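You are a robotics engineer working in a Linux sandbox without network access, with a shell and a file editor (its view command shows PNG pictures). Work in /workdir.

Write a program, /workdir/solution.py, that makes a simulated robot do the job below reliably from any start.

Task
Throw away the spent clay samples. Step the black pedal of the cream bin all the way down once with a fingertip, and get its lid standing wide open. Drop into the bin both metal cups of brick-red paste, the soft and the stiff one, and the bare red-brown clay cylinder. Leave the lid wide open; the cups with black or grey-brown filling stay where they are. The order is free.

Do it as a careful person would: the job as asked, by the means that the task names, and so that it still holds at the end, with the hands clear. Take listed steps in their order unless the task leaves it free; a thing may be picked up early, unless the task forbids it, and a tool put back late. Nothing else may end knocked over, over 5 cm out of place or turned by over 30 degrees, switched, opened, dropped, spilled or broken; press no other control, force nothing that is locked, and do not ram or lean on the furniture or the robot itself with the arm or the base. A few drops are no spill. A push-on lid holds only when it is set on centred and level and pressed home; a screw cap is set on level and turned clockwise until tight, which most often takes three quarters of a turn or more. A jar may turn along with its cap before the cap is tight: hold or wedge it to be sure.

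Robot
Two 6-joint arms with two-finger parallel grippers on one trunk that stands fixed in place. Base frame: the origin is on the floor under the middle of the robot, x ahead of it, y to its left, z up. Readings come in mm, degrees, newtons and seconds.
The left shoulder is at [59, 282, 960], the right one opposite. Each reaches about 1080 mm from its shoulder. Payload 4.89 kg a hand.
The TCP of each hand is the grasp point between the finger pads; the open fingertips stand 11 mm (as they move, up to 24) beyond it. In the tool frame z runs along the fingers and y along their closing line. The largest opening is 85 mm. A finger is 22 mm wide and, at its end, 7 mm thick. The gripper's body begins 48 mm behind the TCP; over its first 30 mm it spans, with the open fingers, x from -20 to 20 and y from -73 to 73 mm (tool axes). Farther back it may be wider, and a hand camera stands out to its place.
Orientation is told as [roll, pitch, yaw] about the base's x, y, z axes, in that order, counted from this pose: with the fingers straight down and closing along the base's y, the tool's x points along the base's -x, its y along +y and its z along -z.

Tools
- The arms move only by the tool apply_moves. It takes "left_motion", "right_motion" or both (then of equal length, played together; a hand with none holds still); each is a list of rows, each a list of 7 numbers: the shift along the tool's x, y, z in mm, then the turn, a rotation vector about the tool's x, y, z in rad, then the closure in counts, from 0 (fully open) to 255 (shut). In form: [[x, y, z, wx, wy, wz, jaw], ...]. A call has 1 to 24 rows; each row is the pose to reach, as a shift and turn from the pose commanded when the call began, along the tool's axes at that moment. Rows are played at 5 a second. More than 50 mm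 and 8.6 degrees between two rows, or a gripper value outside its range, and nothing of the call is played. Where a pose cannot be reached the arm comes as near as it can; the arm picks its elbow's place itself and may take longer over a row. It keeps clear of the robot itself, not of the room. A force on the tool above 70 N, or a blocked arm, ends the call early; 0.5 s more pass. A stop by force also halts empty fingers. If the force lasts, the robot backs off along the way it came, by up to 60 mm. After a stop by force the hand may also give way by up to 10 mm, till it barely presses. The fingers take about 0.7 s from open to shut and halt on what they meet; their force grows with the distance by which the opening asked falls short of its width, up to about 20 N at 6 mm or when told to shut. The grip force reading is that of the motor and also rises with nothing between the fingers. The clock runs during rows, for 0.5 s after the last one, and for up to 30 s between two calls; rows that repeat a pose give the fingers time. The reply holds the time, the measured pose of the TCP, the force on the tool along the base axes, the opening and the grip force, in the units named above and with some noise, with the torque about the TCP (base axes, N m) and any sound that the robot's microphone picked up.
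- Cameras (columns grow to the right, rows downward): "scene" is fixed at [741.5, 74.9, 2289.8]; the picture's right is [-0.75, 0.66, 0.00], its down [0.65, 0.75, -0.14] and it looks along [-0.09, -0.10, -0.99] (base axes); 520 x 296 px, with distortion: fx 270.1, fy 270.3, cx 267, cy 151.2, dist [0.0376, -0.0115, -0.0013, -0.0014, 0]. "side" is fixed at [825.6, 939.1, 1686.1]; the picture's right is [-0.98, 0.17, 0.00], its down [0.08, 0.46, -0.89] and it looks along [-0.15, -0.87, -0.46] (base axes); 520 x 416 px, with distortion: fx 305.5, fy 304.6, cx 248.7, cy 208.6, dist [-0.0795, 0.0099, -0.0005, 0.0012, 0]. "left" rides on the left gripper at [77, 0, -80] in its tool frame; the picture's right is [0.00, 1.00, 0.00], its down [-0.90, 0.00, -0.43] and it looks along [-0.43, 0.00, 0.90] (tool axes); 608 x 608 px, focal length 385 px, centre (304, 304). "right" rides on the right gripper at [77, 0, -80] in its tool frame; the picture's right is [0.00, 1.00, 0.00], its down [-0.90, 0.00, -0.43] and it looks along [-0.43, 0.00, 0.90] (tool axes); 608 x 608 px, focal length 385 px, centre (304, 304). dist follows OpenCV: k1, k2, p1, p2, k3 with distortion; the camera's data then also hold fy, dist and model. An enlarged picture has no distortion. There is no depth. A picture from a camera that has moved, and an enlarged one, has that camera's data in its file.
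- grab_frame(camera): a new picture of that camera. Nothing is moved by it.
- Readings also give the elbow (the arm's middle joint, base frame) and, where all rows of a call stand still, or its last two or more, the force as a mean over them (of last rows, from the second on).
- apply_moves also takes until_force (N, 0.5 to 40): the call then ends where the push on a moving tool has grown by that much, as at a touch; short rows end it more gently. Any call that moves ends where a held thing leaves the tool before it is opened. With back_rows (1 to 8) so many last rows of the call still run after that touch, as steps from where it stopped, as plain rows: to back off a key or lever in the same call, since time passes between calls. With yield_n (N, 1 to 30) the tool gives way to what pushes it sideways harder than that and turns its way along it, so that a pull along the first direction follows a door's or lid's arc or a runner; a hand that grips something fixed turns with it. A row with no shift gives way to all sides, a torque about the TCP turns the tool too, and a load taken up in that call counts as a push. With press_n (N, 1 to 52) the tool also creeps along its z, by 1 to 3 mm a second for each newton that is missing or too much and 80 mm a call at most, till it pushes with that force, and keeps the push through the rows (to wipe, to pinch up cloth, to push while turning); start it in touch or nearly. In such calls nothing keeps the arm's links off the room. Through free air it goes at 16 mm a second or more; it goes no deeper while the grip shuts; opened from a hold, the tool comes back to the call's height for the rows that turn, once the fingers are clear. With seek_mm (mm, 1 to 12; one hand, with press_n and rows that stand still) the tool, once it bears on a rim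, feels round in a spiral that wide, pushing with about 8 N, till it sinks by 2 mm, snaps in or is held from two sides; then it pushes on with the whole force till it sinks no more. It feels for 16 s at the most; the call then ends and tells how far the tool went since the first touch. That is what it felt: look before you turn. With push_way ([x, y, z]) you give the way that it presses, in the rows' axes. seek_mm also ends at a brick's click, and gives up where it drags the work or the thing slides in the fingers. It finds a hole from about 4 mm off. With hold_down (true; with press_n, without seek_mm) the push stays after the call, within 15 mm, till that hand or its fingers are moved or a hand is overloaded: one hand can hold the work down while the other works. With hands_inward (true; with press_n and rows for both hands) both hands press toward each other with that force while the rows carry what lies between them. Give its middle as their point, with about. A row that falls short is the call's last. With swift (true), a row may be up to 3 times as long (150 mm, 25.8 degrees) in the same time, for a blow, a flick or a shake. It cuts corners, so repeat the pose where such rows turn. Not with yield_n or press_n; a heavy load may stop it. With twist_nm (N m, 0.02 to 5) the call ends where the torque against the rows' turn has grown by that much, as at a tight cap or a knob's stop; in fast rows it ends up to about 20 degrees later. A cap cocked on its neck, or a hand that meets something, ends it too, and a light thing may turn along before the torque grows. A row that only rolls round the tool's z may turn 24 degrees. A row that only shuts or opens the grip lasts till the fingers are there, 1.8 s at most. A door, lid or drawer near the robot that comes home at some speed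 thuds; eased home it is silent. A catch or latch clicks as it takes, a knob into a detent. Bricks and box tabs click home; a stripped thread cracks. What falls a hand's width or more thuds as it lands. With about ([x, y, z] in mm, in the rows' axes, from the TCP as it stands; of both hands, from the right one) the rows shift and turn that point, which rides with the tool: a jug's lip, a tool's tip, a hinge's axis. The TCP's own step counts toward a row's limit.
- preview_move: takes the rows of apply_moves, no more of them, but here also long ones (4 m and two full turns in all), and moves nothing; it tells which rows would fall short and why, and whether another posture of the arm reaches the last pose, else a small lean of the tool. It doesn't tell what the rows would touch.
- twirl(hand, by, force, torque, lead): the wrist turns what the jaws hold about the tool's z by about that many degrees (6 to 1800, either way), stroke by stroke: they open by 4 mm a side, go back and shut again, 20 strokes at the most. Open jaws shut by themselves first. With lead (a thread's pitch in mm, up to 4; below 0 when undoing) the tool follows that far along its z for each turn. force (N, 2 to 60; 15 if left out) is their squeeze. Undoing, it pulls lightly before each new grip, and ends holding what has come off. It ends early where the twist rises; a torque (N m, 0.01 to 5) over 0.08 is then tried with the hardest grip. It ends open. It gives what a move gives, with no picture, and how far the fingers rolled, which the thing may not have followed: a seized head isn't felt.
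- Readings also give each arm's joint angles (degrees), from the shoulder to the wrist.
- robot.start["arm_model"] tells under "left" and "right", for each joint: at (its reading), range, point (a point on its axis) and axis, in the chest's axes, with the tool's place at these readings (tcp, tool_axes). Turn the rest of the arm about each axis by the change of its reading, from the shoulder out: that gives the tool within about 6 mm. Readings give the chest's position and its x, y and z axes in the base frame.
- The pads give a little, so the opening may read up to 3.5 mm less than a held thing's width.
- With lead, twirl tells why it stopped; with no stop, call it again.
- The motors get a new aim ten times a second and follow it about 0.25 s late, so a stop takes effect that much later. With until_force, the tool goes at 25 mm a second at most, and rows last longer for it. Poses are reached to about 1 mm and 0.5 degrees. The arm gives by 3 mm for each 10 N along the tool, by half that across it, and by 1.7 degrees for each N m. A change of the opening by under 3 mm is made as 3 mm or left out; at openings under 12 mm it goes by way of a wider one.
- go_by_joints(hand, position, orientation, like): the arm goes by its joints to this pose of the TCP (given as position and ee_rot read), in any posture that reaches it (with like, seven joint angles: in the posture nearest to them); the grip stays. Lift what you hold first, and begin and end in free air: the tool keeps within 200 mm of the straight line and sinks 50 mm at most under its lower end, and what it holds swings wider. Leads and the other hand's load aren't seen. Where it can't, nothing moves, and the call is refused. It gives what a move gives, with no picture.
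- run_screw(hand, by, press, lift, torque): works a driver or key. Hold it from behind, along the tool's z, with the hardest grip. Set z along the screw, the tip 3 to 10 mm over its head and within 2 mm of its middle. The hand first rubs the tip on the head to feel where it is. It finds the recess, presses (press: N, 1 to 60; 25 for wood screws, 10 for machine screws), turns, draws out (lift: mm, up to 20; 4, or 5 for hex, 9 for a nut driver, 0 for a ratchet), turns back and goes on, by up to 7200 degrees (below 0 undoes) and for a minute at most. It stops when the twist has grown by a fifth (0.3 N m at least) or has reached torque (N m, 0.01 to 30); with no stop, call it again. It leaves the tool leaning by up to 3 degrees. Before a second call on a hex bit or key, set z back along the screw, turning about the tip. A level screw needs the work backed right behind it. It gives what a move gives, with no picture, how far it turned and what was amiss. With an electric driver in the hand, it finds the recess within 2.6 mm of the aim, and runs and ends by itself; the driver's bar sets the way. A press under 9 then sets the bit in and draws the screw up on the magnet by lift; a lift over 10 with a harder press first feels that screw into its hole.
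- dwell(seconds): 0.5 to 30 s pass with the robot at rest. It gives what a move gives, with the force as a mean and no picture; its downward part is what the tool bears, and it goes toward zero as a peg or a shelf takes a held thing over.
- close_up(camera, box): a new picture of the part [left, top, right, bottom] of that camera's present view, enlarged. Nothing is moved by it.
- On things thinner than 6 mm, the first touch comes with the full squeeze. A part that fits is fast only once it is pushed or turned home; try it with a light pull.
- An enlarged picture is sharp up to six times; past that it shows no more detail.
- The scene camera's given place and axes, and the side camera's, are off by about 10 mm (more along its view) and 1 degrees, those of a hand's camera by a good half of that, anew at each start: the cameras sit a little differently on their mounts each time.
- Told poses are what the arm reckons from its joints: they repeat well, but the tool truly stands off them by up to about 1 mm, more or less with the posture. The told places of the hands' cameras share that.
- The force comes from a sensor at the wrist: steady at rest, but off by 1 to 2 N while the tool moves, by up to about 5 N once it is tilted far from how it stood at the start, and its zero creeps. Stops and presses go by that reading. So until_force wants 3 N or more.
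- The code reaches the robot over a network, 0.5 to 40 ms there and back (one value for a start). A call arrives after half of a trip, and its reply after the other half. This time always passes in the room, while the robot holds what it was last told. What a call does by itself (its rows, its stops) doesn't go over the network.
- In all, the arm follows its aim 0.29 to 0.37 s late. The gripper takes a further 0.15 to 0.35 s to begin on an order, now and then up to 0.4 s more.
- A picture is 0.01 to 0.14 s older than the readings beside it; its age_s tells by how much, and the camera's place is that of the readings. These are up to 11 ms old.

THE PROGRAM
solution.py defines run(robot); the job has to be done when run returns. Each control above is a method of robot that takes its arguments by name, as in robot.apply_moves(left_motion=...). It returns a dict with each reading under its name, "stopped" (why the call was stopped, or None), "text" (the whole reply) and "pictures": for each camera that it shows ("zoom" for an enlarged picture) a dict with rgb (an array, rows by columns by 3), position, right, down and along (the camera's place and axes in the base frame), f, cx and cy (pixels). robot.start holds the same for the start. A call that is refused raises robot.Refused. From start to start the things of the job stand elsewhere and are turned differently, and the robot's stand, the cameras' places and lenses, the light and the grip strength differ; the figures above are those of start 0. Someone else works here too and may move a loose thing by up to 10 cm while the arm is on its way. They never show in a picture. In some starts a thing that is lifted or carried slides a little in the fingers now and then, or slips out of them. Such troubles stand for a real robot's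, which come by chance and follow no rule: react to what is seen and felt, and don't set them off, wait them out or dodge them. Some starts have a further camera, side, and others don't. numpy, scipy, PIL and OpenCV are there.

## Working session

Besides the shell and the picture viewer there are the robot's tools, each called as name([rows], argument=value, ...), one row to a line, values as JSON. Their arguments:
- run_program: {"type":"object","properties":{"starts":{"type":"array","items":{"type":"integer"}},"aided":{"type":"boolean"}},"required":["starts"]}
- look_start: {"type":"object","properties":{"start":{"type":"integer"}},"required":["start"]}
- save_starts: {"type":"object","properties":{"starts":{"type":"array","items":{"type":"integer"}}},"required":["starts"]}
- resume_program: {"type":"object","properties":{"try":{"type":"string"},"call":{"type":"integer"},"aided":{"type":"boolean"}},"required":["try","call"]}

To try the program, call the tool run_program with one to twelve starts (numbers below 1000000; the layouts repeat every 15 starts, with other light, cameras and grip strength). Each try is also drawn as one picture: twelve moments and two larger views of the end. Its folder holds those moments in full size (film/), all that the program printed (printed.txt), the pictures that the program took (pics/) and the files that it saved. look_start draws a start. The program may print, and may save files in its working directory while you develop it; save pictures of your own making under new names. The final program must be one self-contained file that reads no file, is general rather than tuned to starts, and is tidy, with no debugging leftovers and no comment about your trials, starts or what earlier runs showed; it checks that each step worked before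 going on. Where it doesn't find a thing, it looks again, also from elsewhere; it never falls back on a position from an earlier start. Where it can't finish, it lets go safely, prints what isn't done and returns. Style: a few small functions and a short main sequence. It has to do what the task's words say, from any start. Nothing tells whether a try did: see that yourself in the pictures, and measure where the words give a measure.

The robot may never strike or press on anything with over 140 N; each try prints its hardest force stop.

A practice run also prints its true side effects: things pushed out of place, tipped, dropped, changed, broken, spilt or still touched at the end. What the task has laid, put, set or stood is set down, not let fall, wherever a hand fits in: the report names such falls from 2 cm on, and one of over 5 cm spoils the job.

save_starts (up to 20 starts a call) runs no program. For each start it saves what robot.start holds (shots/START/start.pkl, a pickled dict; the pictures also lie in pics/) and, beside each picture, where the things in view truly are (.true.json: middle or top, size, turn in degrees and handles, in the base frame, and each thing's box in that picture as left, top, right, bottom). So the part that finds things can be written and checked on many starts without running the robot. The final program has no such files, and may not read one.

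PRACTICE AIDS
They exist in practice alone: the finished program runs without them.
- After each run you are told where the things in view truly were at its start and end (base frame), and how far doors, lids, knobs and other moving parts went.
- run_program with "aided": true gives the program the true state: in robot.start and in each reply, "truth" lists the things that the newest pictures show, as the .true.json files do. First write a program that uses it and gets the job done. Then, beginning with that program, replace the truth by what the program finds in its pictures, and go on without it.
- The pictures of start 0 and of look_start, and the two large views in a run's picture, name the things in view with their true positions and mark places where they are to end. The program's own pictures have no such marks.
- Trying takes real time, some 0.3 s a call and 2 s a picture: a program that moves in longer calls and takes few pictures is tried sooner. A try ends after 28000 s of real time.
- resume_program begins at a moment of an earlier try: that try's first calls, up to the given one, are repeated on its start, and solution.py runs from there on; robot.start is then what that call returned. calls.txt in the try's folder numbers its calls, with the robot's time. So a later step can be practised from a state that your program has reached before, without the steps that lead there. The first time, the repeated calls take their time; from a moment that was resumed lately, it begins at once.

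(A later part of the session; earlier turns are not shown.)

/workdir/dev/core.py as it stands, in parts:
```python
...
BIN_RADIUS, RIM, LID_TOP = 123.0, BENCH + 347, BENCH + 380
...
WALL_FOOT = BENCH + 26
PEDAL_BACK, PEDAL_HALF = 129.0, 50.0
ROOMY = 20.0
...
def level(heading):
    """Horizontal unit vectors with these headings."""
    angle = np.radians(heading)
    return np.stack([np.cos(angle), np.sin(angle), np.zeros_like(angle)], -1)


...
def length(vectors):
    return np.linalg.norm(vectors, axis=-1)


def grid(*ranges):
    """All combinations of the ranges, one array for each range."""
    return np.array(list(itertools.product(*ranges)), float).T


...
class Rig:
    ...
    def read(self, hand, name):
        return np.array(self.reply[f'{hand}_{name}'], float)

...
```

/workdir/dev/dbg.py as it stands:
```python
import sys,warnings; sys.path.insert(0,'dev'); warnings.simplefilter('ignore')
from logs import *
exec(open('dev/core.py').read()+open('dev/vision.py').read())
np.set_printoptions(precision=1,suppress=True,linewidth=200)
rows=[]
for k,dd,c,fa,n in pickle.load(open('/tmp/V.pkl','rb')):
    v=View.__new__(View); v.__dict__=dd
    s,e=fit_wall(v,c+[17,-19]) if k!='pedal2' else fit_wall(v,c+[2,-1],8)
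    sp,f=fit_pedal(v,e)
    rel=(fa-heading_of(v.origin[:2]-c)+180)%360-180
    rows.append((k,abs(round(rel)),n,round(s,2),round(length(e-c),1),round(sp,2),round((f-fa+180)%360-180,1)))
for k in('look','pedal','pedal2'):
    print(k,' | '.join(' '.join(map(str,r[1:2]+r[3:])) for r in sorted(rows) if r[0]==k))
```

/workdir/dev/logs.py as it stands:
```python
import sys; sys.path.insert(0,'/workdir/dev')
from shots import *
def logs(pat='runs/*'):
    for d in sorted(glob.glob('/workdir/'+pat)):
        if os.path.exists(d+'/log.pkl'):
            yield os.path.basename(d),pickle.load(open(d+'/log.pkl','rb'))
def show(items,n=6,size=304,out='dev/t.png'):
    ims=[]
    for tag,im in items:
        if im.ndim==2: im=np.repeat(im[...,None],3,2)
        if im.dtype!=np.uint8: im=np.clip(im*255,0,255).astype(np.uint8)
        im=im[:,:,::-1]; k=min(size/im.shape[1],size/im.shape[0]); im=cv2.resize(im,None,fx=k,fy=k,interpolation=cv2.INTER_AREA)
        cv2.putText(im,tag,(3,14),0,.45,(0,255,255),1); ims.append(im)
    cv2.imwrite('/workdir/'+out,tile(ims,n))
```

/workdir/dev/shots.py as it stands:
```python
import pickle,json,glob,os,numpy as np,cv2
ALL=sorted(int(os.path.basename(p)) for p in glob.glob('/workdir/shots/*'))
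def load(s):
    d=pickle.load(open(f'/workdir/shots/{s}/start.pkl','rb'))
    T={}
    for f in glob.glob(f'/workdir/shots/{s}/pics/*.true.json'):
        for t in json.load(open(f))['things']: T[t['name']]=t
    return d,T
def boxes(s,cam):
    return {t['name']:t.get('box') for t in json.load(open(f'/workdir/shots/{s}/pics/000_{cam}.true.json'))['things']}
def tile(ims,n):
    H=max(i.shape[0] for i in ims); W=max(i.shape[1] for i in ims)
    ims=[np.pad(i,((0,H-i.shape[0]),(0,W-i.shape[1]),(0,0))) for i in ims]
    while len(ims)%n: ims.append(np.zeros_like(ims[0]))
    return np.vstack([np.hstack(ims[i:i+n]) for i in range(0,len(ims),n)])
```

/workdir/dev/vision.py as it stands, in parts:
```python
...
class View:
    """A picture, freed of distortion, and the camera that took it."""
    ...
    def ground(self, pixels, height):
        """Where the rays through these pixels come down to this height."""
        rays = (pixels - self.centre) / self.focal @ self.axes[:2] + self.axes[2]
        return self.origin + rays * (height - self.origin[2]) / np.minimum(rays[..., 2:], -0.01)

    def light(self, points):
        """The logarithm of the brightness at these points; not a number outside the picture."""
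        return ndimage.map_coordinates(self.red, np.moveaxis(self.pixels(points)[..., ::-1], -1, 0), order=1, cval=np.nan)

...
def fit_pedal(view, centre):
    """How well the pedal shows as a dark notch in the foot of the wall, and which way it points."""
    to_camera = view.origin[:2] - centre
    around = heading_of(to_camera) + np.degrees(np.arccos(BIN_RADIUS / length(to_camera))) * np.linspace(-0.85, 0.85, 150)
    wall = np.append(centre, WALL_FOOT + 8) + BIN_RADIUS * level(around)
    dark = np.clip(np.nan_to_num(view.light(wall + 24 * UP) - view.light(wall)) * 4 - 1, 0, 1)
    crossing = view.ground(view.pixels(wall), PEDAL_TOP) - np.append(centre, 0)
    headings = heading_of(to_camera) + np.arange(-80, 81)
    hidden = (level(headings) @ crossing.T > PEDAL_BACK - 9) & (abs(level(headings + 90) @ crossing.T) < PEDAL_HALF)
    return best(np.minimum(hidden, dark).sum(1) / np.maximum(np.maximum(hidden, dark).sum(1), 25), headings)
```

```bash
cd /workdir && sed -i 's/PEDAL_BACK, PEDAL_HALF = 129.0, 50.0/PEDAL_BACK, PEDAL_HALF = 129.0, 46.0/' dev/core.py && sed -i 's/PEDAL_BACK - 9/PEDAL_BACK - 3/' dev/vision.py && ls /tmp/V.pkl && python dev/dbg.py; for hb in "44 3" "44 0" "46 0" "42 0"; do set -- $hb; sed "s/PEDAL_BACK - 3/PEDAL_BACK - $2/" dev/vision.py > /tmp/v.py; sed "s/129.0, 46.0/129.0, $1/" dev/core.py > /tmp/c.py; sed "s#dev/core.py#/tmp/c.py#; s#dev/vision.py#/tmp/v.py#" dev/dbg.py > /tmp/dbg2.py; echo "== $hb"; python /tmp/dbg2.py | cut -c1-900; done
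```

```text
/tmp/V.pkl
look 0 0.75 4.3 0.79 -5.2 | 1 0.69 2.8 0.79 4.4 | 1 0.67 3.1 0.84 2.9 | 3 0.7 2.5 0.81 -1.6 | 3 0.66 3.9 0.77 2.0 | 5 0.66 6.9 0.81 -2.3 | 9 0.69 3.8 0.85 -2.8 | 9 0.69 5.3 0.8 -3.6 | 31 0.73 4.2 0.78 3.0 | 33 0.75 2.2 0.84 1.3 | 37 0.75 3.0 0.74 -3.0 | 37 0.73 2.5 0.81 1.3 | 38 0.72 0.8 0.72 3.3 | 38 0.82 4.2 0.67 -3.5 | 38 0.76 1.8 0.84 -2.1 | 39 0.77 4.5 0.88 -3.3 | 40 0.8 3.9 0.75 -3.0 | 40 0.76 5.3 0.78 3.2 | 42 0.8 2.9 0.79 1.8 | 43 0.85 3.0 0.69 3.6 | 44 0.84 6.7 0.72 -1.1 | 44 0.75 0.9 0.86 -0.5 | 45 0.78 1.6 0.66 3.6 | 45 0.75 1.8 0.82 -1.1 | 46 0.72 3.3 0.92 1.4 | 46 0.73 1.7 0.88 -0.7 | 48 0.82 4.1 0.87 -3.2 | 48 0.84 4.2 0.68 -3.5 | 59 0.91 2.9 0.31 -8.3 | 60 0.86 2.3 0.33 -9.3 | 61 0.89 1.9 0.32 -10.0 | 71 0.81 2.3 0.0 -151.3 | 72 0.72 5.7 0.0 -19.1 | 74 0.87 3.5 0.0 -154.4 | 79 0.81 5.2 0.0 -159.5 | 81 0.83 0.6 0.0 -161.4 | 86 0.91 2.5 0.0 -166.0 | 86 0.72 1.9 0.0 -166.3 | 87 0.78 1.2 0.0 -166.6 | 88 0.92 2.7 0.0 -167.9 | 123 0.8 0.6 0.0 156.6 | 125 0.81 1.1 0.0 154.7 | 125 0.74 2.3 0.0 154.9 | 127 0.88 0.4 0.0 153.3 | 165 0.71 1.1 0.0 115.1 | 165 0.85 0.3 0.0 114.8 | 166 0.84 2.2 0.0 113.6 | 168 0.83 2.3 0.0 111.7
pedal 0 0.69 3.2 0.87 0.5 | 0 0.73 1.1 0.77 -4.0 | 0 0.75 0.4 0.86 -2.3 | 0 0.68 1.2 0.91 2.5 | 0 0.73 1.7 0.84 -2.0 | 0 0.75 1.7 0.84 0.4 | 0 0.72 2.4 0.84 -1.9 | 1 0.74 0.9 0.84 -1.2 | 1 0.73 3.0 0.79 -1.7 | 1 0.75 3.9 0.83 0.9 | 1 0.65 1.0 0.9 1.0 | 2 0.66 2.6 0.92 0.9
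pedal2 0 0.54 3.0 0.74 -2.0 | 0 0.53 0.6 0.73 -1.9 | 0 0.5 0.3 0.81 -0.5 | 0 0.54 1.1 0.72 -2.7 | 0 0.53 2.3 0.78 -1.3 | 0 0.57 2.2 0.81 -0.2 | 0 0.52 0.8 0.75 -0.7 | 0 0.46 2.0 0.71 2.7 | 1 0.48 1.1 0.91 -2.2 | 1 0.49 2.0 0.75 -1.6 | 1 0.52 3.1 0.8 1.0 | 2 0.51 2.6 0.75 -0.2
== 44 3
look 0 0.75 4.3 0.82 -4.2 | 1 0.69 2.8 0.8 -3.6 | 1 0.67 3.1 0.88 -1.1 | 3 0.7 2.5 0.85 2.4 | 3 0.66 3.9 0.79 -3.0 | 5 0.66 6.9 0.84 0.7 | 9 0.69 3.8 0.88 -0.8 | 9 0.69 5.3 0.82 -2.6 | 31 0.73 4.2 0.78 3.0 | 33 0.75 2.2 0.86 1.3 | 37 0.75 3.0 0.75 -3.0 | 37 0.73 2.5 0.82 1.3 | 38 0.72 0.8 0.72 3.3 | 38 0.82 4.2 0.69 -2.5 | 38 0.76 1.8 0.85 -1.1 | 39 0.77 4.5 0.9 -2.3 | 40 0.8 3.9 0.76 -3.0 | 40 0.76 5.3 0.8 2.2 | 42 0.8 2.9 0.79 1.8 | 43 0.85 3.0 0.69 3.6 | 44 0.84 6.7 0.72 -1.1 | 44 0.75 0.9 0.86 -0.5 | 45 0.78 1.6 0.66 3.6 | 45 0.75 1.8 0.82 -1.1 | 46 0.72 3.3 0.92 -0.6 | 46 0.73 1.7 0.88 -0.7 | 48 0.82 4.1 0.87 -3.2 | 48 0.84 4.2 0.68 -3.5 | 59 0.91 2.9 0.31 -8.3 | 60 0.86 2.3 0.33 -9.3 | 61 0.89 1.9 0.32 -10.0 | 71 0.81 2.3 0.0 -151.3 | 72 0.72 5.7 0.0 -19.1 | 74 0.87 3.5 0.0 -154.4 | 79 0.81 5.2 0.0 -159.5 | 81 0.83 0.6 0.0 -161.4 | 86 0.91 2.5 0.0 -166.0 | 86 0.72 1.9 0.0 -166.3 | 
pedal 0 0.69 3.2 0.87 0.5 | 0 0.73 1.1 0.77 -4.0 | 0 0.75 0.4 0.86 -2.3 | 0 0.68 1.2 0.91 2.5 | 0 0.73 1.7 0.84 -2.0 | 0 0.75 1.7 0.84 0.4 | 0 0.72 2.4 0.84 -1.9 | 1 0.74 0.9 0.84 -1.2 | 1 0.73 3.0 0.79 -1.7 | 1 0.75 3.9 0.83 0.9 | 1 0.65 1.0 0.9 1.0 | 2 0.66 2.6 0.92 0.9
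pedal2 0 0.54 3.0 0.78 -0.0 | 0 0.53 0.6 0.77 -0.9 | 0 0.5 0.3 0.83 -0.5 | 0 0.54 1.1 0.76 -1.7 | 0 0.53 2.3 0.8 -0.3 | 0 0.57 2.2 0.84 -0.2 | 0 0.52 0.8 0.79 0.3 | 0 0.46 2.0 0.74 -1.3 | 1 0.48 1.1 0.94 -1.2 | 1 0.49 2.0 0.78 0.4 | 1 0.52 3.1 0.83 0.0 | 2 0.51 2.6 0.79 -1.2
== 44 0
look 0 0.75 4.3 0.96 -2.2 | 1 0.69 2.8 0.97 0.4 | 1 0.67 3.1 0.98 -0.1 | 3 0.7 2.5 0.92 -0.6 | 3 0.66 3.9 0.91 -1.0 | 5 0.66 6.9 0.93 -0.3 | 9 0.69 3.8 0.95 -1.8 | 9 0.69 5.3 0.92 -1.6 | 31 0.73 4.2 0.92 -1.0 | 33 0.75 2.2 0.92 -0.7 | 37 0.75 3.0 0.95 1.0 | 37 0.73 2.5 0.89 -0.7 | 38 0.72 0.8 0.94 -0.7 | 38 0.82 4.2 0.91 0.5 | 38 0.76 1.8 0.91 0.9 | 39 0.77 4.5 0.89 -0.3 | 40 0.8 3.9 0.96 -0.0 | 40 0.76 5.3 0.93 -0.8 | 42 0.8 2.9 0.78 -2.2 | 43 0.85 3.0 0.79 -1.4 | 44 0.84 6.7 0.79 3.9 | 44 0.75 0.9 0.64 -5.5 | 45 0.78 1.6 0.63 -3.4 | 45 0.75 1.8 0.59 -6.1 | 46 0.72 3.3 0.71 -3.6 | 46 0.73 1.7 0.68 -4.7 | 48 0.82 4.1 0.74 1.8 | 48 0.84 4.2 0.53 3.5 | 59 0.91 2.9 0.0 -139.3 | 60 0.86 2.3 0.0 -140.3 | 61 0.89 1.9 0.0 -18.0 | 71 0.81 2.3 0.0 -151.3 | 72 0.72 5.7 0.0 -152.1 | 74 0.87 3.5 0.0 -154.4 | 79 0.81 5.2 0.0 -159.5 | 81 0.83 0.6 0.0 -161.4 | 86 0.91 2.5 0.0 -166.0 | 86 0.72 1.9 0.0 -
pedal 0 0.69 3.2 0.89 -0.5 | 0 0.73 1.1 0.95 0.0 | 0 0.75 0.4 0.9 -1.3 | 0 0.68 1.2 0.84 -0.5 | 0 0.73 1.7 0.94 -0.0 | 0 0.75 1.7 0.91 -0.6 | 0 0.72 2.4 0.92 1.1 | 1 0.74 0.9 0.9 -1.2 | 1 0.73 3.0 0.95 0.3 | 1 0.75 3.9 0.96 -0.1 | 1 0.65 1.0 0.83 2.0 | 2 0.66 2.6 0.83 -1.1
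pedal2 0 0.54 3.0 0.78 -0.0 | 0 0.53 0.6 0.77 -0.9 | 0 0.5 0.3 0.83 -0.5 | 0 0.54 1.1 0.76 -1.7 | 0 0.53 2.3 0.8 -0.3 | 0 0.57 2.2 0.84 -0.2 | 0 0.52 0.8 0.79 0.3 | 0 0.46 2.0 0.74 -1.3 | 1 0.48 1.1 0.94 -1.2 | 1 0.49 2.0 0.78 0.4 | 1 0.52 3.1 0.83 0.0 | 2 0.51 2.6 0.79 -1.2
== 46 0
look 0 0.75 4.3 0.96 -2.2 | 1 0.69 2.8 0.97 0.4 | 1 0.67 3.1 0.98 -0.1 | 3 0.7 2.5 0.92 -0.6 | 3 0.66 3.9 0.91 -1.0 | 5 0.66 6.9 0.93 -0.3 | 9 0.69 3.8 0.95 -1.8 | 9 0.69 5.3 0.92 -1.6 | 31 0.73 4.2 0.92 -1.0 | 33 0.75 2.2 0.92 -0.7 | 37 0.75 3.0 0.95 1.0 | 37 0.73 2.5 0.89 -0.7 | 38 0.72 0.8 0.94 -0.7 | 38 0.82 4.2 0.91 0.5 | 38 0.76 1.8 0.91 0.9 | 39 0.77 4.5 0.89 -0.3 | 40 0.8 3.9 0.96 -0.0 | 40 0.76 5.3 0.93 -0.8 | 42 0.8 2.9 0.78 -2.2 | 43 0.85 3.0 0.79 -1.4 | 44 0.84 6.7 0.79 3.9 | 44 0.75 0.9 0.64 -5.5 | 45 0.78 1.6 0.63 -3.4 | 45 0.75 1.8 0.59 -6.1 | 46 0.72 3.3 0.71 -3.6 | 46 0.73 1.7 0.68 -4.7 | 48 0.82 4.1 0.74 1.8 | 48 0.84 4.2 0.53 3.5 | 59 0.91 2.9 0.0 -139.3 | 60 0.86 2.3 0.0 -140.3 | 61 0.89 1.9 0.0 -18.0 | 71 0.81 2.3 0.0 -151.3 | 72 0.72 5.7 0.0 -152.1 | 74 0.87 3.5 0.0 -154.4 | 79 0.81 5.2 0.0 -159.5 | 81 0.83 0.6 0.0 -161.4 | 86 0.91 2.5 0.0 -166.0 | 86 0.72 1.9 0.0 -
pedal 0 0.69 3.2 0.89 -0.5 | 0 0.73 1.1 0.95 0.0 | 0 0.75 0.4 0.9 -1.3 | 0 0.68 1.2 0.84 -0.5 | 0 0.73 1.7 0.94 -0.0 | 0 0.75 1.7 0.91 -0.6 | 0 0.72 2.4 0.92 1.1 | 1 0.74 0.9 0.9 -1.2 | 1 0.73 3.0 0.95 0.3 | 1 0.75 3.9 0.96 -0.1 | 1 0.65 1.0 0.83 2.0 | 2 0.66 2.6 0.83 -1.1
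pedal2 0 0.54 3.0 0.74 -2.0 | 0 0.53 0.6 0.73 -1.9 | 0 0.5 0.3 0.81 -0.5 | 0 0.54 1.1 0.72 -2.7 | 0 0.53 2.3 0.78 -1.3 | 0 0.57 2.2 0.81 -0.2 | 0 0.52 0.8 0.75 -0.7 | 0 0.46 2.0 0.71 -2.3 | 1 0.48 1.1 0.91 -2.2 | 1 0.49 2.0 0.75 -1.6 | 1 0.52 3.1 0.8 1.0 | 2 0.51 2.6 0.75 -0.2
== 42 0
look 0 0.75 4.3 0.96 -2.2 | 1 0.69 2.8 0.97 0.4 | 1 0.67 3.1 0.98 -0.1 | 3 0.7 2.5 0.92 -0.6 | 3 0.66 3.9 0.91 -1.0 | 5 0.66 6.9 0.93 -0.3 | 9 0.69 3.8 0.97 -0.8 | 9 0.69 5.3 0.92 -1.6 | 31 0.73 4.2 0.92 -1.0 | 33 0.75 2.2 0.92 -0.7 | 37 0.75 3.0 0.95 1.0 | 37 0.73 2.5 0.89 -0.7 | 38 0.72 0.8 0.94 -0.7 | 38 0.82 4.2 0.91 0.5 | 38 0.76 1.8 0.91 0.9 | 39 0.77 4.5 0.89 -0.3 | 40 0.8 3.9 0.96 -0.0 | 40 0.76 5.3 0.93 -0.8 | 42 0.8 2.9 0.78 -2.2 | 43 0.85 3.0 0.79 -1.4 | 44 0.84 6.7 0.79 3.9 | 44 0.75 0.9 0.64 -5.5 | 45 0.78 1.6 0.63 -3.4 | 45 0.75 1.8 0.59 -6.1 | 46 0.72 3.3 0.71 -3.6 | 46 0.73 1.7 0.68 -4.7 | 48 0.82 4.1 0.74 1.8 | 48 0.84 4.2 0.53 3.5 | 59 0.91 2.9 0.0 -139.3 | 60 0.86 2.3 0.0 -140.3 | 61 0.89 1.9 0.0 -18.0 | 71 0.81 2.3 0.0 -151.3 | 72 0.72 5.7 0.0 -152.1 | 74 0.87 3.5 0.0 -154.4 | 79 0.81 5.2 0.0 -159.5 | 81 0.83 0.6 0.0 -161.4 | 86 0.91 2.5 0.0 -166.0 | 86 0.72 1.9 0.0 -
pedal 0 0.69 3.2 0.89 -0.5 | 0 0.73 1.1 0.95 0.0 | 0 0.75 0.4 0.9 -1.3 | 0 0.68 1.2 0.84 -0.5 | 0 0.73 1.7 0.94 -0.0 | 0 0.75 1.7 0.91 -0.6 | 0 0.72 2.4 0.92 1.1 | 1 0.74 0.9 0.9 -1.2 | 1 0.73 3.0 0.95 0.3 | 1 0.75 3.9 0.96 -0.1 | 1 0.65 1.0 0.83 2.0 | 2 0.66 2.6 0.83 -1.1
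pedal2 0 0.54 3.0 0.81 -0.0 | 0 0.53 0.6 0.8 -0.9 | 0 0.5 0.3 0.81 -0.5 | 0 0.54 1.1 0.8 -0.7 | 0 0.53 2.3 0.83 -0.3 | 0 0.57 2.2 0.83 -0.2 | 0 0.52 0.8 0.84 0.3 | 0 0.46 2.0 0.76 -1.3 | 1 0.48 1.1 1.0 -0.2 | 1 0.49 2.0 0.82 -0.6 | 1 0.52 3.1 0.84 0.0 | 2 0.51 2.6 0.83 -0.2
```

View /workdir/start0/pics/000_scene.png

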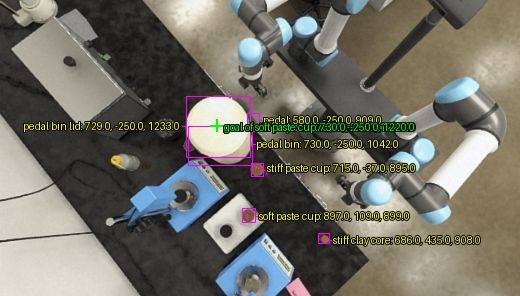

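```bash
cd /workdir && sed -i 's/PEDAL_BACK, PEDAL_HALF = 129.0, 46.0/PEDAL_BACK, PEDAL_HALF = 128.0, 44.0/' dev/core.py && sed -i 's/PEDAL_BACK - 3/PEDAL_BACK/' dev/vision.py && python dev/dbg.py | cut -c1-900 && cat > dev/dbg2.py <<'E'
import sys,warnings; sys.path.insert(0,'dev'); warnings.simplefilter('ignore')
from logs import *
exec(open('dev/core.py').read()+open('dev/vision.py').read())
items=[]
for s in ALL[:20]:
    d,T=load(s); items.append((str(s),d['pictures']['scene']['rgb']))
show(items,4,480)
E
python dev/dbg2.py
```

```text
look 0 0.75 4.3 0.88 -3.2 | 1 0.69 2.8 0.9 0.4 | 1 0.67 3.1 0.93 -0.1 | 3 0.7 2.5 0.87 -1.6 | 3 0.66 3.9 0.85 -2.0 | 5 0.66 6.9 0.88 -0.3 | 9 0.69 3.8 0.91 -1.8 | 9 0.69 5.3 0.87 -2.6 | 31 0.73 4.2 0.91 0.0 | 33 0.75 2.2 0.96 0.3 | 37 0.75 3.0 0.89 0.0 | 37 0.73 2.5 0.96 0.3 | 38 0.72 0.8 0.87 0.3 | 38 0.82 4.2 0.81 -0.5 | 38 0.76 1.8 0.95 -0.1 | 39 0.77 4.5 0.96 -2.3 | 40 0.8 3.9 0.86 -2.0 | 40 0.76 5.3 0.93 0.2 | 42 0.8 2.9 0.92 -0.2 | 43 0.85 3.0 0.89 0.6 | 44 0.84 6.7 0.92 0.9 | 44 0.75 0.9 0.77 -2.5 | 45 0.78 1.6 0.81 -1.4 | 45 0.75 1.8 0.73 -1.1 | 46 0.72 3.3 0.82 -1.6 | 46 0.73 1.7 0.81 -3.7 | 48 0.82 4.1 0.92 -0.2 | 48 0.84 4.2 0.73 0.5 | 59 0.91 2.9 0.02 -11.3 | 60 0.86 2.3 0.05 -12.3 | 61 0.89 1.9 0.05 -13.0 | 71 0.81 2.3 0.0 -151.3 | 72 0.72 5.7 0.0 -152.1 | 74 0.87 3.5 0.0 -154.4 | 79 0.81 5.2 0.0 -159.5 | 81 0.83 0.6 0.0 -161.4 | 86 0.91 2.5 0.0 -166.0 | 86 0.72 1.9 0.0 -166
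pedal 0 0.69 3.2 0.96 1.5 | 0 0.73 1.1 0.91 -1.0 | 0 0.75 0.4 0.98 -0.3 | 0 0.68 1.2 0.94 1.5 | 0 0.73 1.7 0.96 -1.0 | 0 0.75 1.7 0.97 0.4 | 0 0.72 2.4 0.97 0.1 | 1 0.74 0.9 0.97 -0.2 | 1 0.73 3.0 0.93 0.3 | 1 0.75 3.9 0.95 -0.1 | 1 0.65 1.0 0.93 1.0 | 2 0.66 2.6 0.92 -0.1
pedal2 0 0.54 3.0 0.78 -0.0 | 0 0.53 0.6 0.77 -0.9 | 0 0.5 0.3 0.83 -0.5 | 0 0.54 1.1 0.76 -1.7 | 0 0.53 2.3 0.8 -0.3 | 0 0.57 2.2 0.84 -0.2 | 0 0.52 0.8 0.79 0.3 | 0 0.46 2.0 0.74 -1.3 | 1 0.48 1.1 0.94 -1.2 | 1 0.49 2.0 0.78 0.4 | 1 0.52 3.1 0.83 0.0 | 2 0.51 2.6 0.79 -1.2
```

View /workdir/dev/t.png

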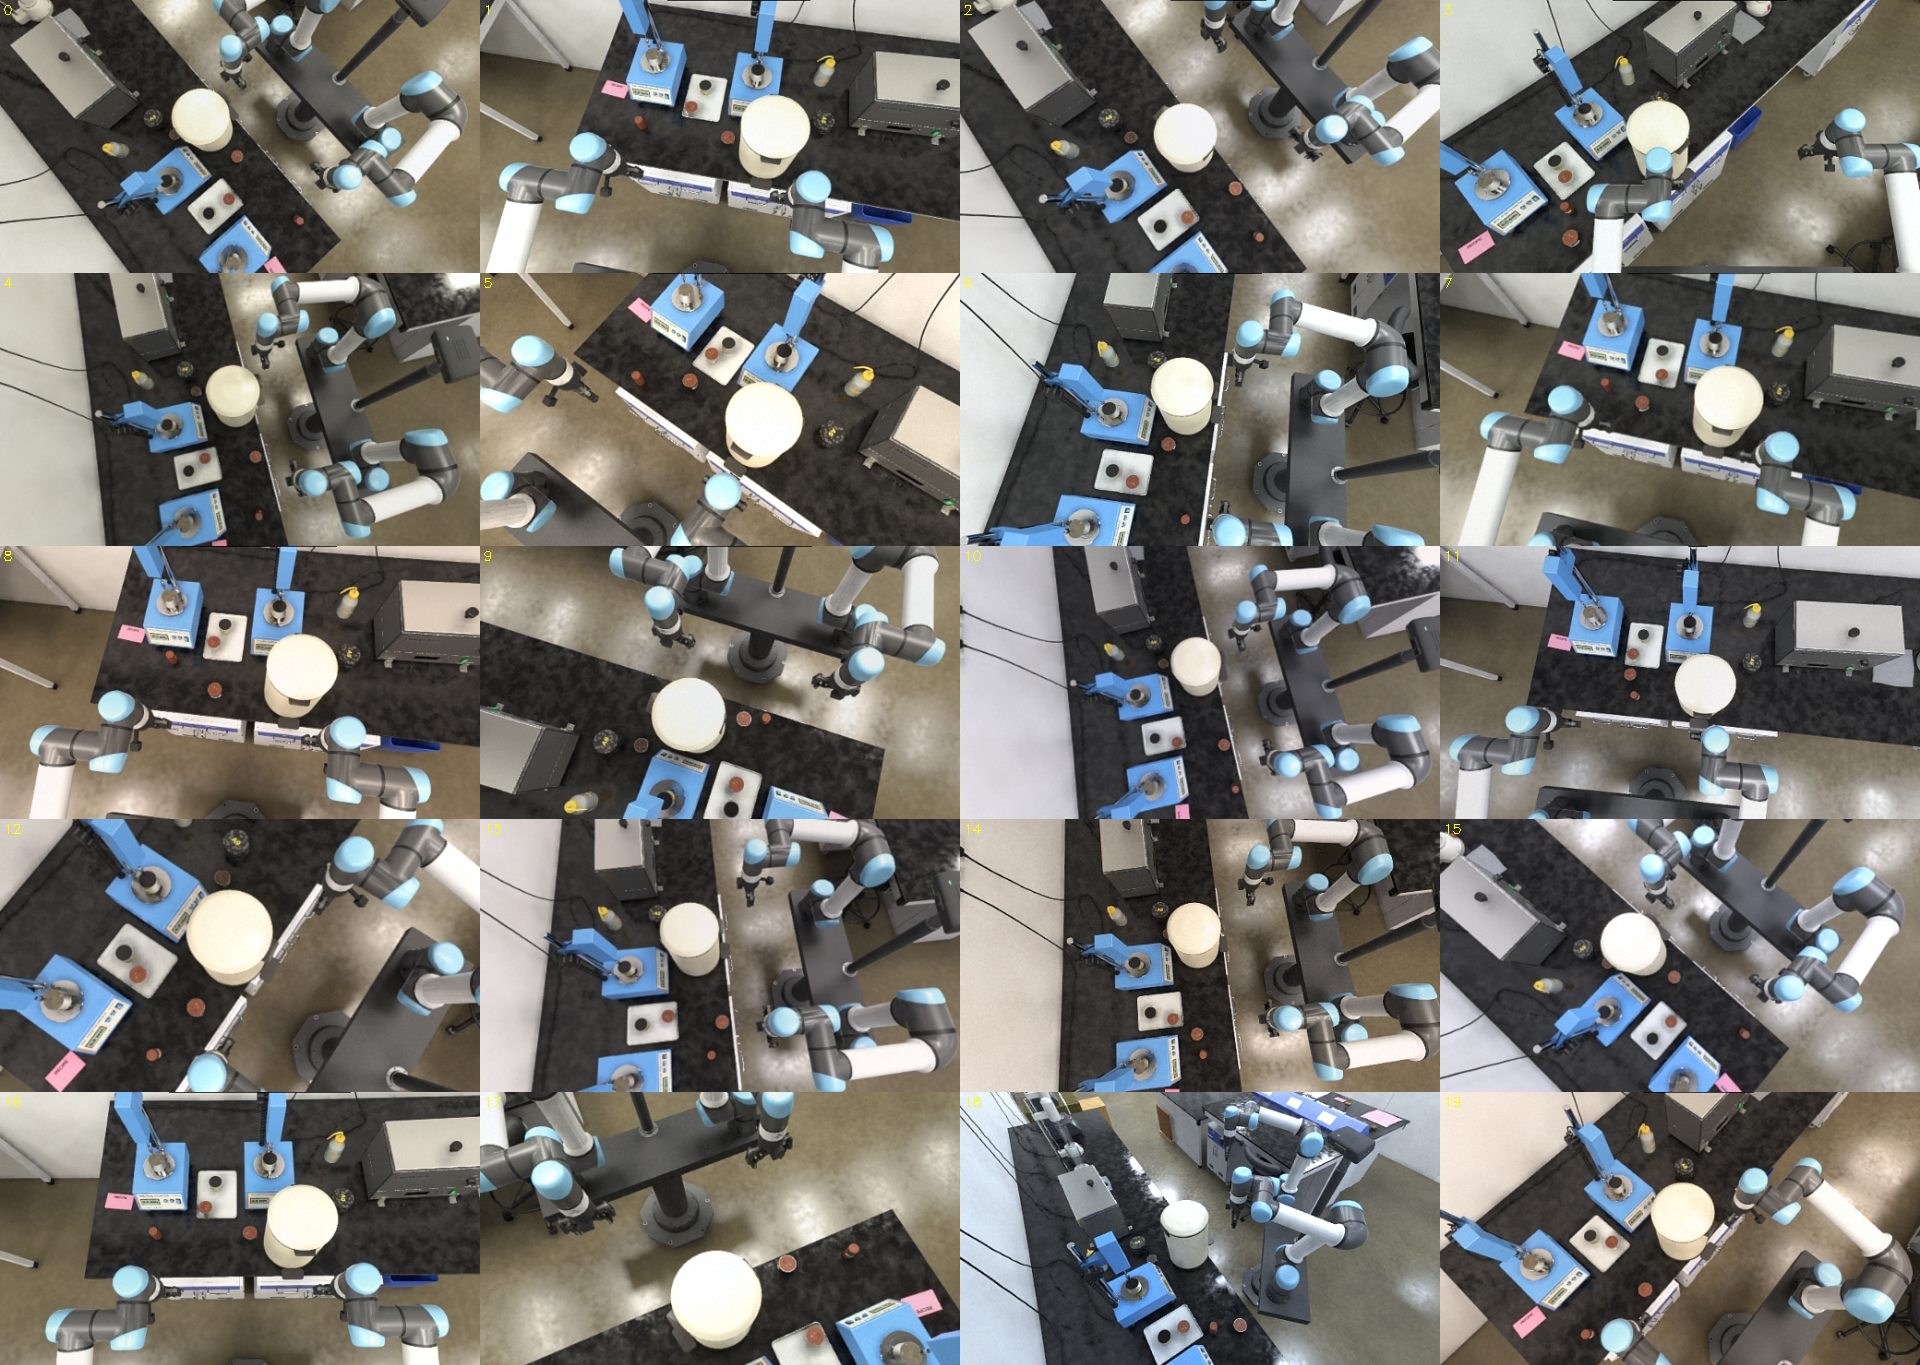

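```bash
cd /workdir && cat > dev/dbg2.py <<'E'
import sys,warnings,time; sys.path.insert(0,'dev'); warnings.simplefilter('ignore')
from logs import *
exec(open('dev/core.py').read()+open('dev/vision.py').read())
np.set_printoptions(precision=1,suppress=True,linewidth=200)
def spot_lid(view):
    centres = grid(range(450, 1051, 10), range(-600, 601, 10), [RIM + 12]).T
    ring = level(np.arange(0, 360, 12.0))
    edge, inner, outer = (np.nan_to_num(view.light(centres[:, None] + radius * ring), nan=4) for radius in (112, 60, 145))
    score = np.percentile(np.hstack([edge, inner]), 15, 1) + np.clip(edge - outer, -0.3, 0.7).mean(1) * 2
    return score, centres
for cam in('scene','side'):
  R=[]
  for s in ALL:
    d,T=load(s)
    if cam not in d['pictures']: continue
    v=View(d['pictures'][cam]); c=np.array(T['pedal bin']['centre'][:2])
    t=time.time(); sc,C=spot_lid(v); i=np.argmax(sc); t=time.time()-t
    far=length(C[:,:2]-c)>150
    R.append((s,*(C[i,:2]-c),length(C[i,:2]-c),sc[i],sc[i]-sc[far].max()))
  R=np.array(R); np.set_printoptions(precision=2)
  print(cam,len(R),t); print(R[np.argsort(-R[:,3])[:8]]); print(R[np.argsort(R[:,5])[:6]]); print(np.percentile(R[:,3],[50,90]),R[:,1:3].mean(0))
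E
python dev/dbg2.py
```

```text
scene 100 0.05724215507507324
[[ 64.    36.   -22.    42.19   6.81   1.44]
 [ 41.    40.     0.    40.     6.68   1.36]
 [  8.    20.   -30.    36.06   6.78   1.08]
 [  3.     6.    35.    35.51   6.61   1.1 ]
 [ 44.    30.   -10.    31.62   6.79   1.54]
 [ 67.    10.    30.    31.62   6.7    0.83]
 [ 65.   -30.   -10.    31.62   6.96   1.8 ]
 [ 31.   -30.   -10.    31.62   6.71   1.28]]
[[108.     6.   -15.    16.16   6.47   0.41]
 [ 47.     0.    11.    11.     6.53   0.55]
 [153.    16.    -5.    16.76   6.63   0.63]
 [ 40.    -9.   -17.    19.24   6.55   0.67]
 [ 70.    -9.   -17.    19.24   6.54   0.69]
 [ 73.     0.    20.    20.     6.6    0.69]]
[14.87 28.77] [-0.21  1.75]
side 100 0.06250572204589844
[[  31.      0.   -170.    170.      6.02    0.  ]
 [  10.      1.     83.     83.01    6.44    0.64]
 [  53.    -10.     70.     70.71    6.19    0.67]
 [  44.     10.     70.     70.71    6.08    0.5 ]
 [  39.    -20.    -66.     68.96    6.61    1.12]
 [  77.    -40.     51.     64.82    6.4     0.75]
 [  73.     20.     60.     63.25    6.45    0.83]
 [   5.    -10.     60.     60.83    6.24    0.34]]
[[  31.      0.   -170.    170.      6.02    0.  ]
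 [  26.      0.    -10.     10.      6.19    0.16]
 [  38.     10.    -20.     22.36    6.14    0.22]
 [  15.    -10.     10.     14.14    6.02    0.24]
 [   5.    -10.     60.     60.83    6.24    0.34]
 [  90.     10.    -40.     41.23    6.11    0.37]]
[22.25 50.99] [-0.51  5.45]
```

```bash
cd /workdir && cat > dev/dbg2.py <<'E'
import sys,warnings,time; sys.path.insert(0,'dev'); warnings.simplefilter('ignore')
from logs import *
exec(open('dev/core.py').read()+open('dev/vision.py').read())
np.set_printoptions(precision=2,suppress=True,linewidth=200)
names=['stiff clay core','stiff paste cup','soft paste cup']
d,T=load(0); print({k:(v['centre'],v['size']) for k,v in T.items()})
for cam in('scene','left'):
  R=[];F=[]
  for s in ALL:
    d,T=load(s)
    v=View(d['pictures'][cam]); red=v.red-np.maximum(v.green,v.blue)
    cast=np.median(v.red-v.green)
    uv=np.moveaxis(np.mgrid[:red.shape[0],:red.shape[1]][::-1],0,-1); g=v.ground(uv,925)
    zone=(g[...,0]>450)&(g[...,0]<1100)&(g[...,1]>-500)&(g[...,1]<800)
    B=boxes(s,cam); row=[s,cast]; other=zone.copy()
    for n in names:
        m=length(g[...,:2]-T[n]['centre'][:2])<70
        other&=~m
        row.append(red[m].max() if m.any() and n in B else np.nan)
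    j=np.unravel_index(np.argmax(np.where(other,red,0)),red.shape)
    row+= [red[j],*g[j][:2]]
    R.append(row)
  R=np.array(R); print(cam); print(np.nanpercentile(R[:,1:6],[0,5,50,95,100],axis=0))
  print(R[np.argsort(np.nanmin(R[:,2:5],1)-R[:,5])[:8]])
E
python dev/dbg2.py
```

```text
Traceback (most recent call last):
  File "/workdir/dev/dbg2.py", line 6, in <module>
    d,T=load(0); print({k:(v['centre'],v['size']) for k,v in T.items()})
                                       ~^^^^^^^^
KeyError: 'size'
```

```bash
cd /workdir && sed -i "s/v\['size'\]/v.get('size')/" dev/dbg2.py && python dev/dbg2.py
```

```text
{'pedal': ([580.0, -250.0, 909.0], None), 'pedal bin lid': ([729.0, -250.0, 1233.0], None), 'stiff paste cup': ([715.0, -37.0, 895.0], [64.0, 64.0, 50.0]), 'pedal bin': ([730.0, -250.0, 1042.0], [250.0, 250.0, 345.0]), 'stiff clay core': ([686.0, 435.0, 908.0], [38.0, 38.0, 76.0]), 'soft paste cup': ([897.0, 109.0, 899.0], [64.0, 64.0, 50.0])}
scene
[[-0.05  0.34  0.34  0.38  0.08]
 [-0.03  0.38  0.38  0.42  0.11]
 [ 0.02  0.48  0.47  0.49  0.24]
 [ 0.08  0.57  0.53  0.55  0.39]
 [ 0.13  0.64  0.56  0.6   0.44]]
[[ 108.      0.03    0.54    0.4     0.49    0.44  452.03  681.09]
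 [  64.     -0.01    0.44    0.45    0.46    0.4   983.81   63.63]
 [  44.     -0.      0.52    0.5     0.48    0.43 1020.05  214.46]
 [ 137.      0.02    0.4     0.35    0.4     0.27  857.26  446.45]
 [  14.      0.05    0.47    0.5     0.52    0.39  934.07  555.36]
 [ 114.      0.07    0.5     0.41    0.48    0.31  917.02  607.32]
 [  90.      0.06    0.54    0.51    0.54    0.4   958.2   543.78]
 [ 107.      0.08    0.58    0.51    0.56    0.4  1016.    570.25]]
left
[[-0.04  0.05  0.14  0.48  0.19]
 [-0.02  0.11  0.49  0.49  0.3 ]
 [ 0.02  0.57  0.53  0.53  0.39]
 [ 0.07  0.63  0.57  0.57  0.49]
 [ 0.14  0.74  0.63  0.64  0.56]]
[[  62.      0.02    0.05    0.52    0.52    0.42 1076.07   28.46]
 [  47.      0.07    0.12    0.57    0.57    0.45 1099.23   22.84]
 [  31.      0.08    0.64    0.14    0.59    0.46 1098.46  -79.04]
 [  92.      0.03    0.11    0.54    0.53    0.4  1079.98   21.52]
 [   2.      0.01    0.06    0.52    0.51    0.34 1096.35   18.39]
 [ 122.      0.04    0.12    0.54    0.54    0.4  1098.46   18.62]
 [ 107.      0.03    0.09    0.54    0.55    0.35 1083.7    29.63]
 [  32.      0.02    0.17    0.52    0.52    0.41 1089.28   28.97]]
```

```bash
cd /workdir && cat > dev/dbg2.py <<'E'
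import sys,warnings,time; sys.path.insert(0,'dev'); warnings.simplefilter('ignore')
from logs import *
exec(open('dev/core.py').read()+open('dev/vision.py').read())
np.set_printoptions(precision=2,suppress=True,linewidth=200)
names=['stiff clay core','stiff paste cup','soft paste cup']
items=[]
for cam,ss in(('scene',(108,64,44,14,137,90)),('left',(62,47,31,92))):
  for s in ss:
    d,T=load(s)
    v=View(d['pictures'][cam]); red=v.red-np.maximum(v.green,v.blue)
    rgb=np.exp(np.stack([v.red,v.green,v.blue],-1))-12
    items+=[(str(s),rgb/255),('',np.clip(red/0.6,0,1))]
show(items,4,480)
E
python dev/dbg2.py
```

```text
(no output)
```

View /workdir/dev/t.png

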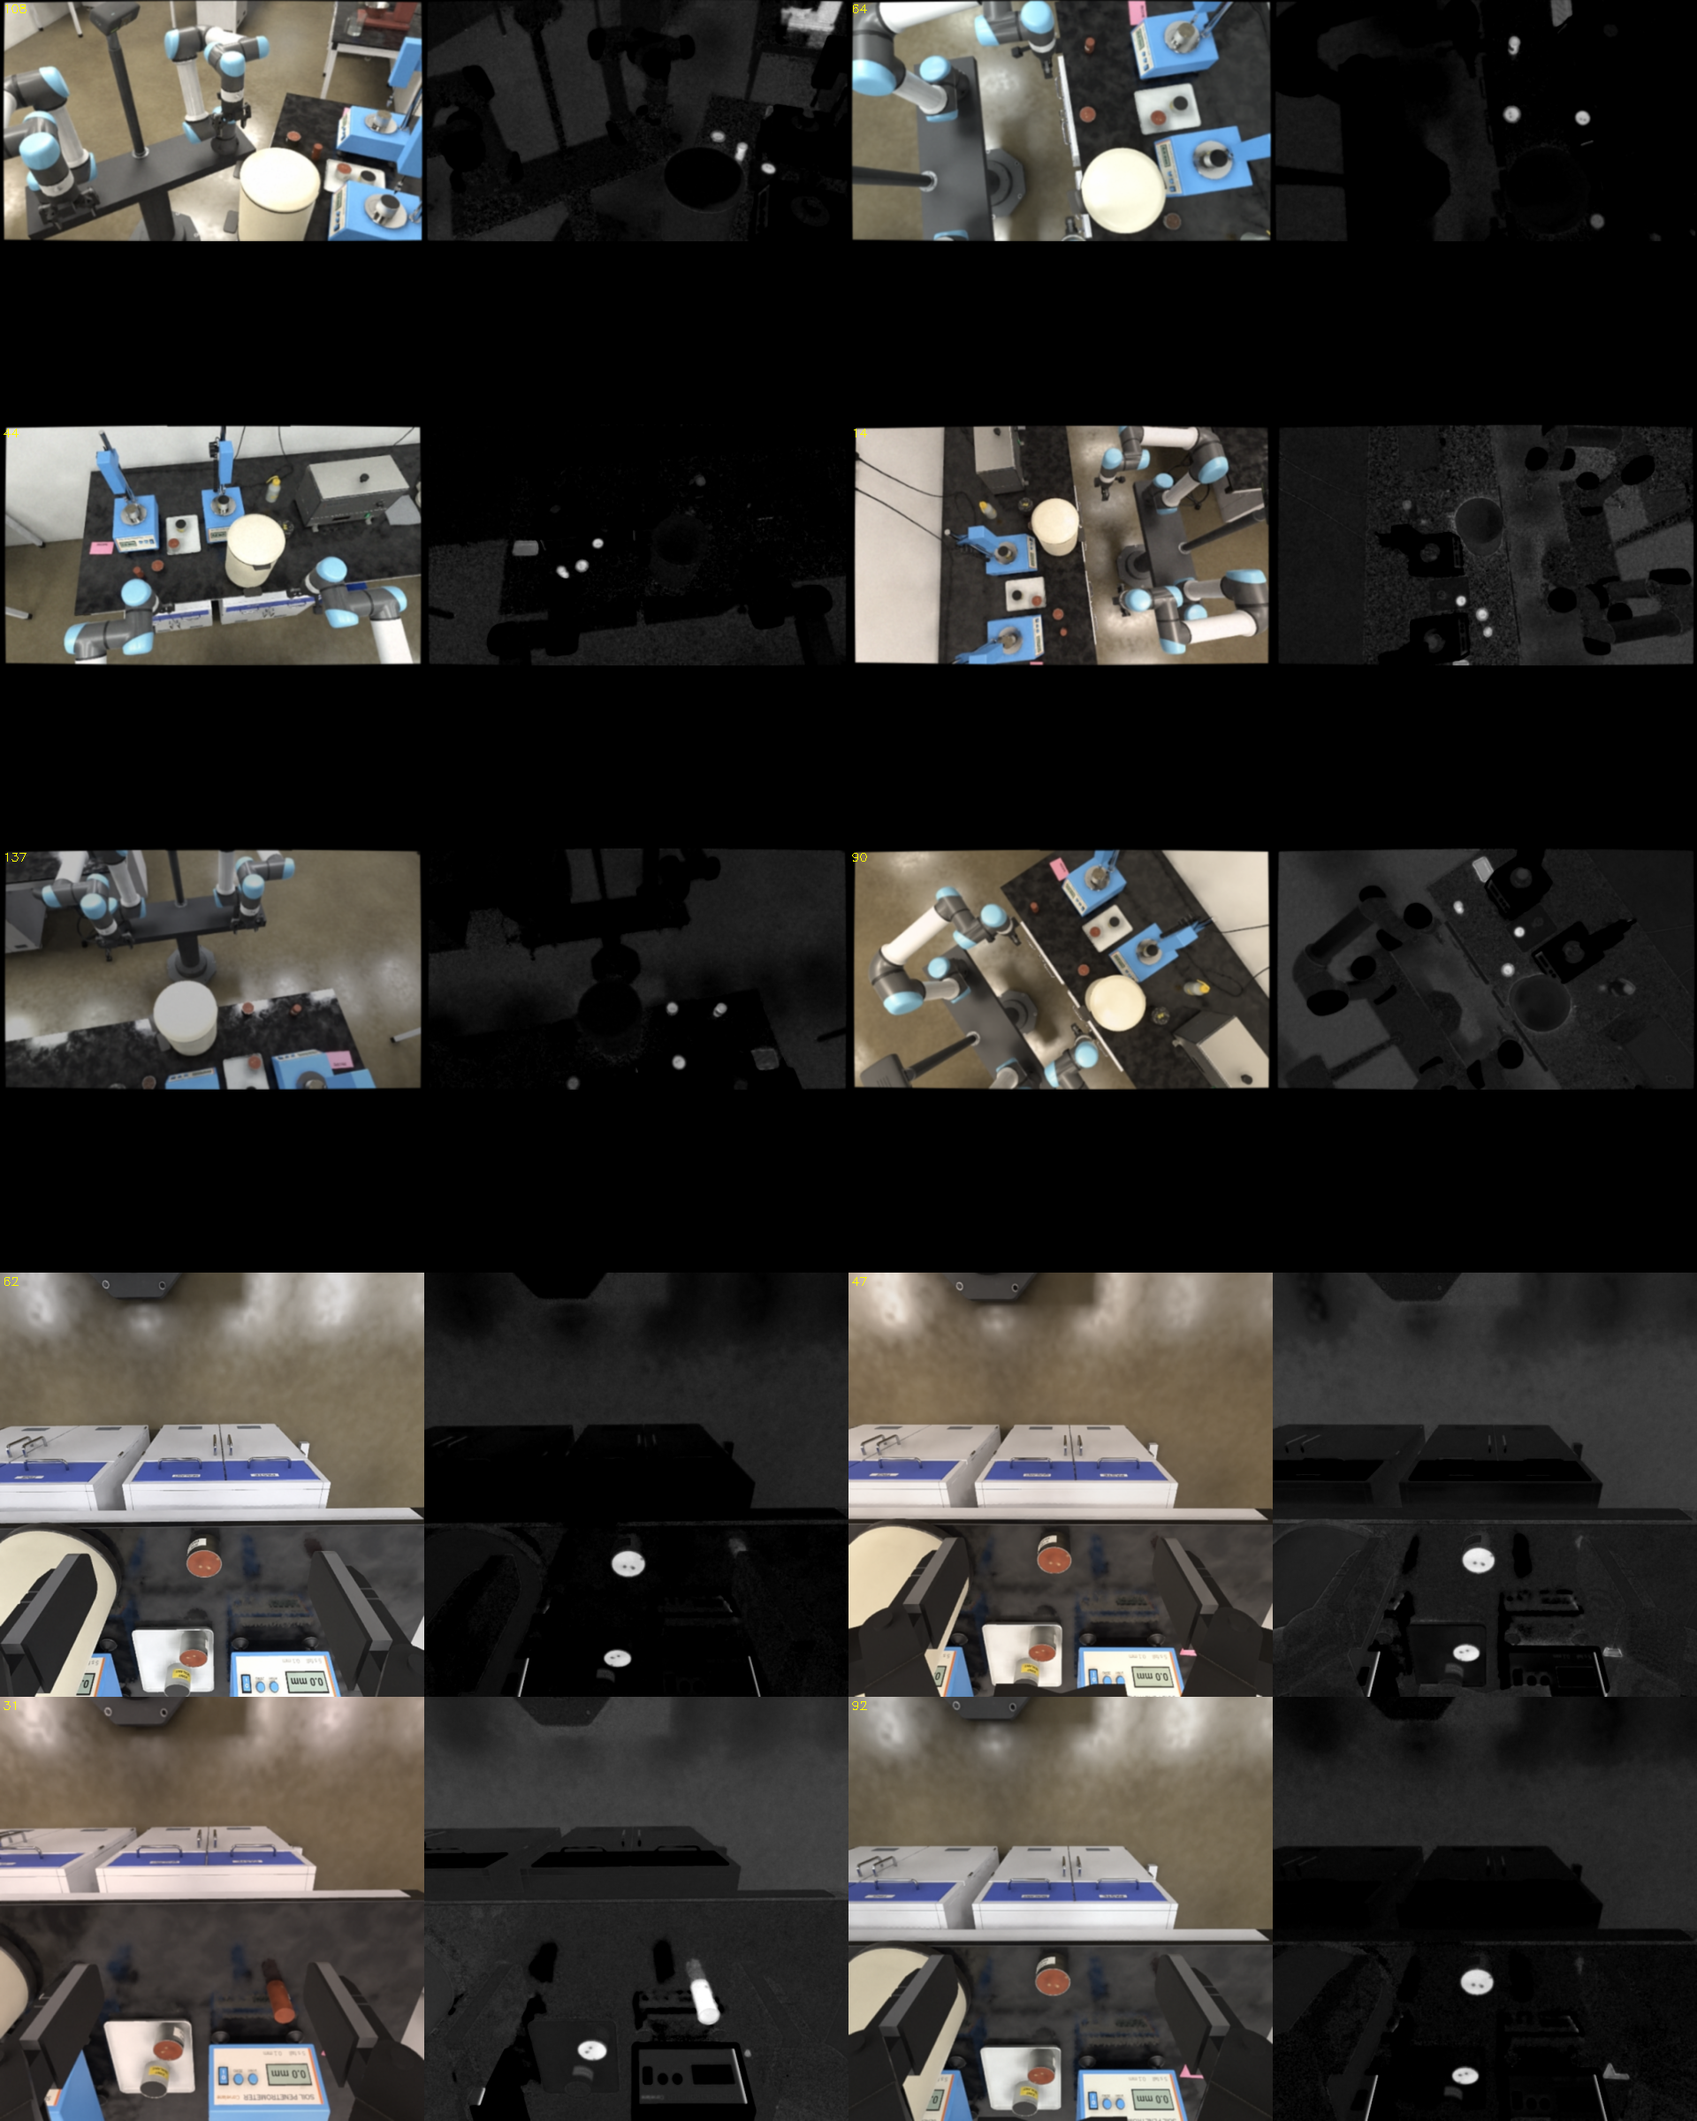

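```bash
cd /workdir && cat > dev/dbg2.py <<'E'
import sys,warnings,time; sys.path.insert(0,'dev'); warnings.simplefilter('ignore')
from logs import *
items=[]
for name,L in logs('runs/010_start[12][6804]'):
    tags=[l[0] for l in L]
    for want in('wide','hover stiff clay core','around stiff clay core','hover soft paste cup','around stiff paste cup','over stiff paste cup','over stiff clay core'):
        for l in L:
            if l[0]==want: items.append((name[9:]+' '+want,l[1]['rgb'])); break
show(items,7,270)
E
python dev/dbg2.py
```

```text
(no output)
```

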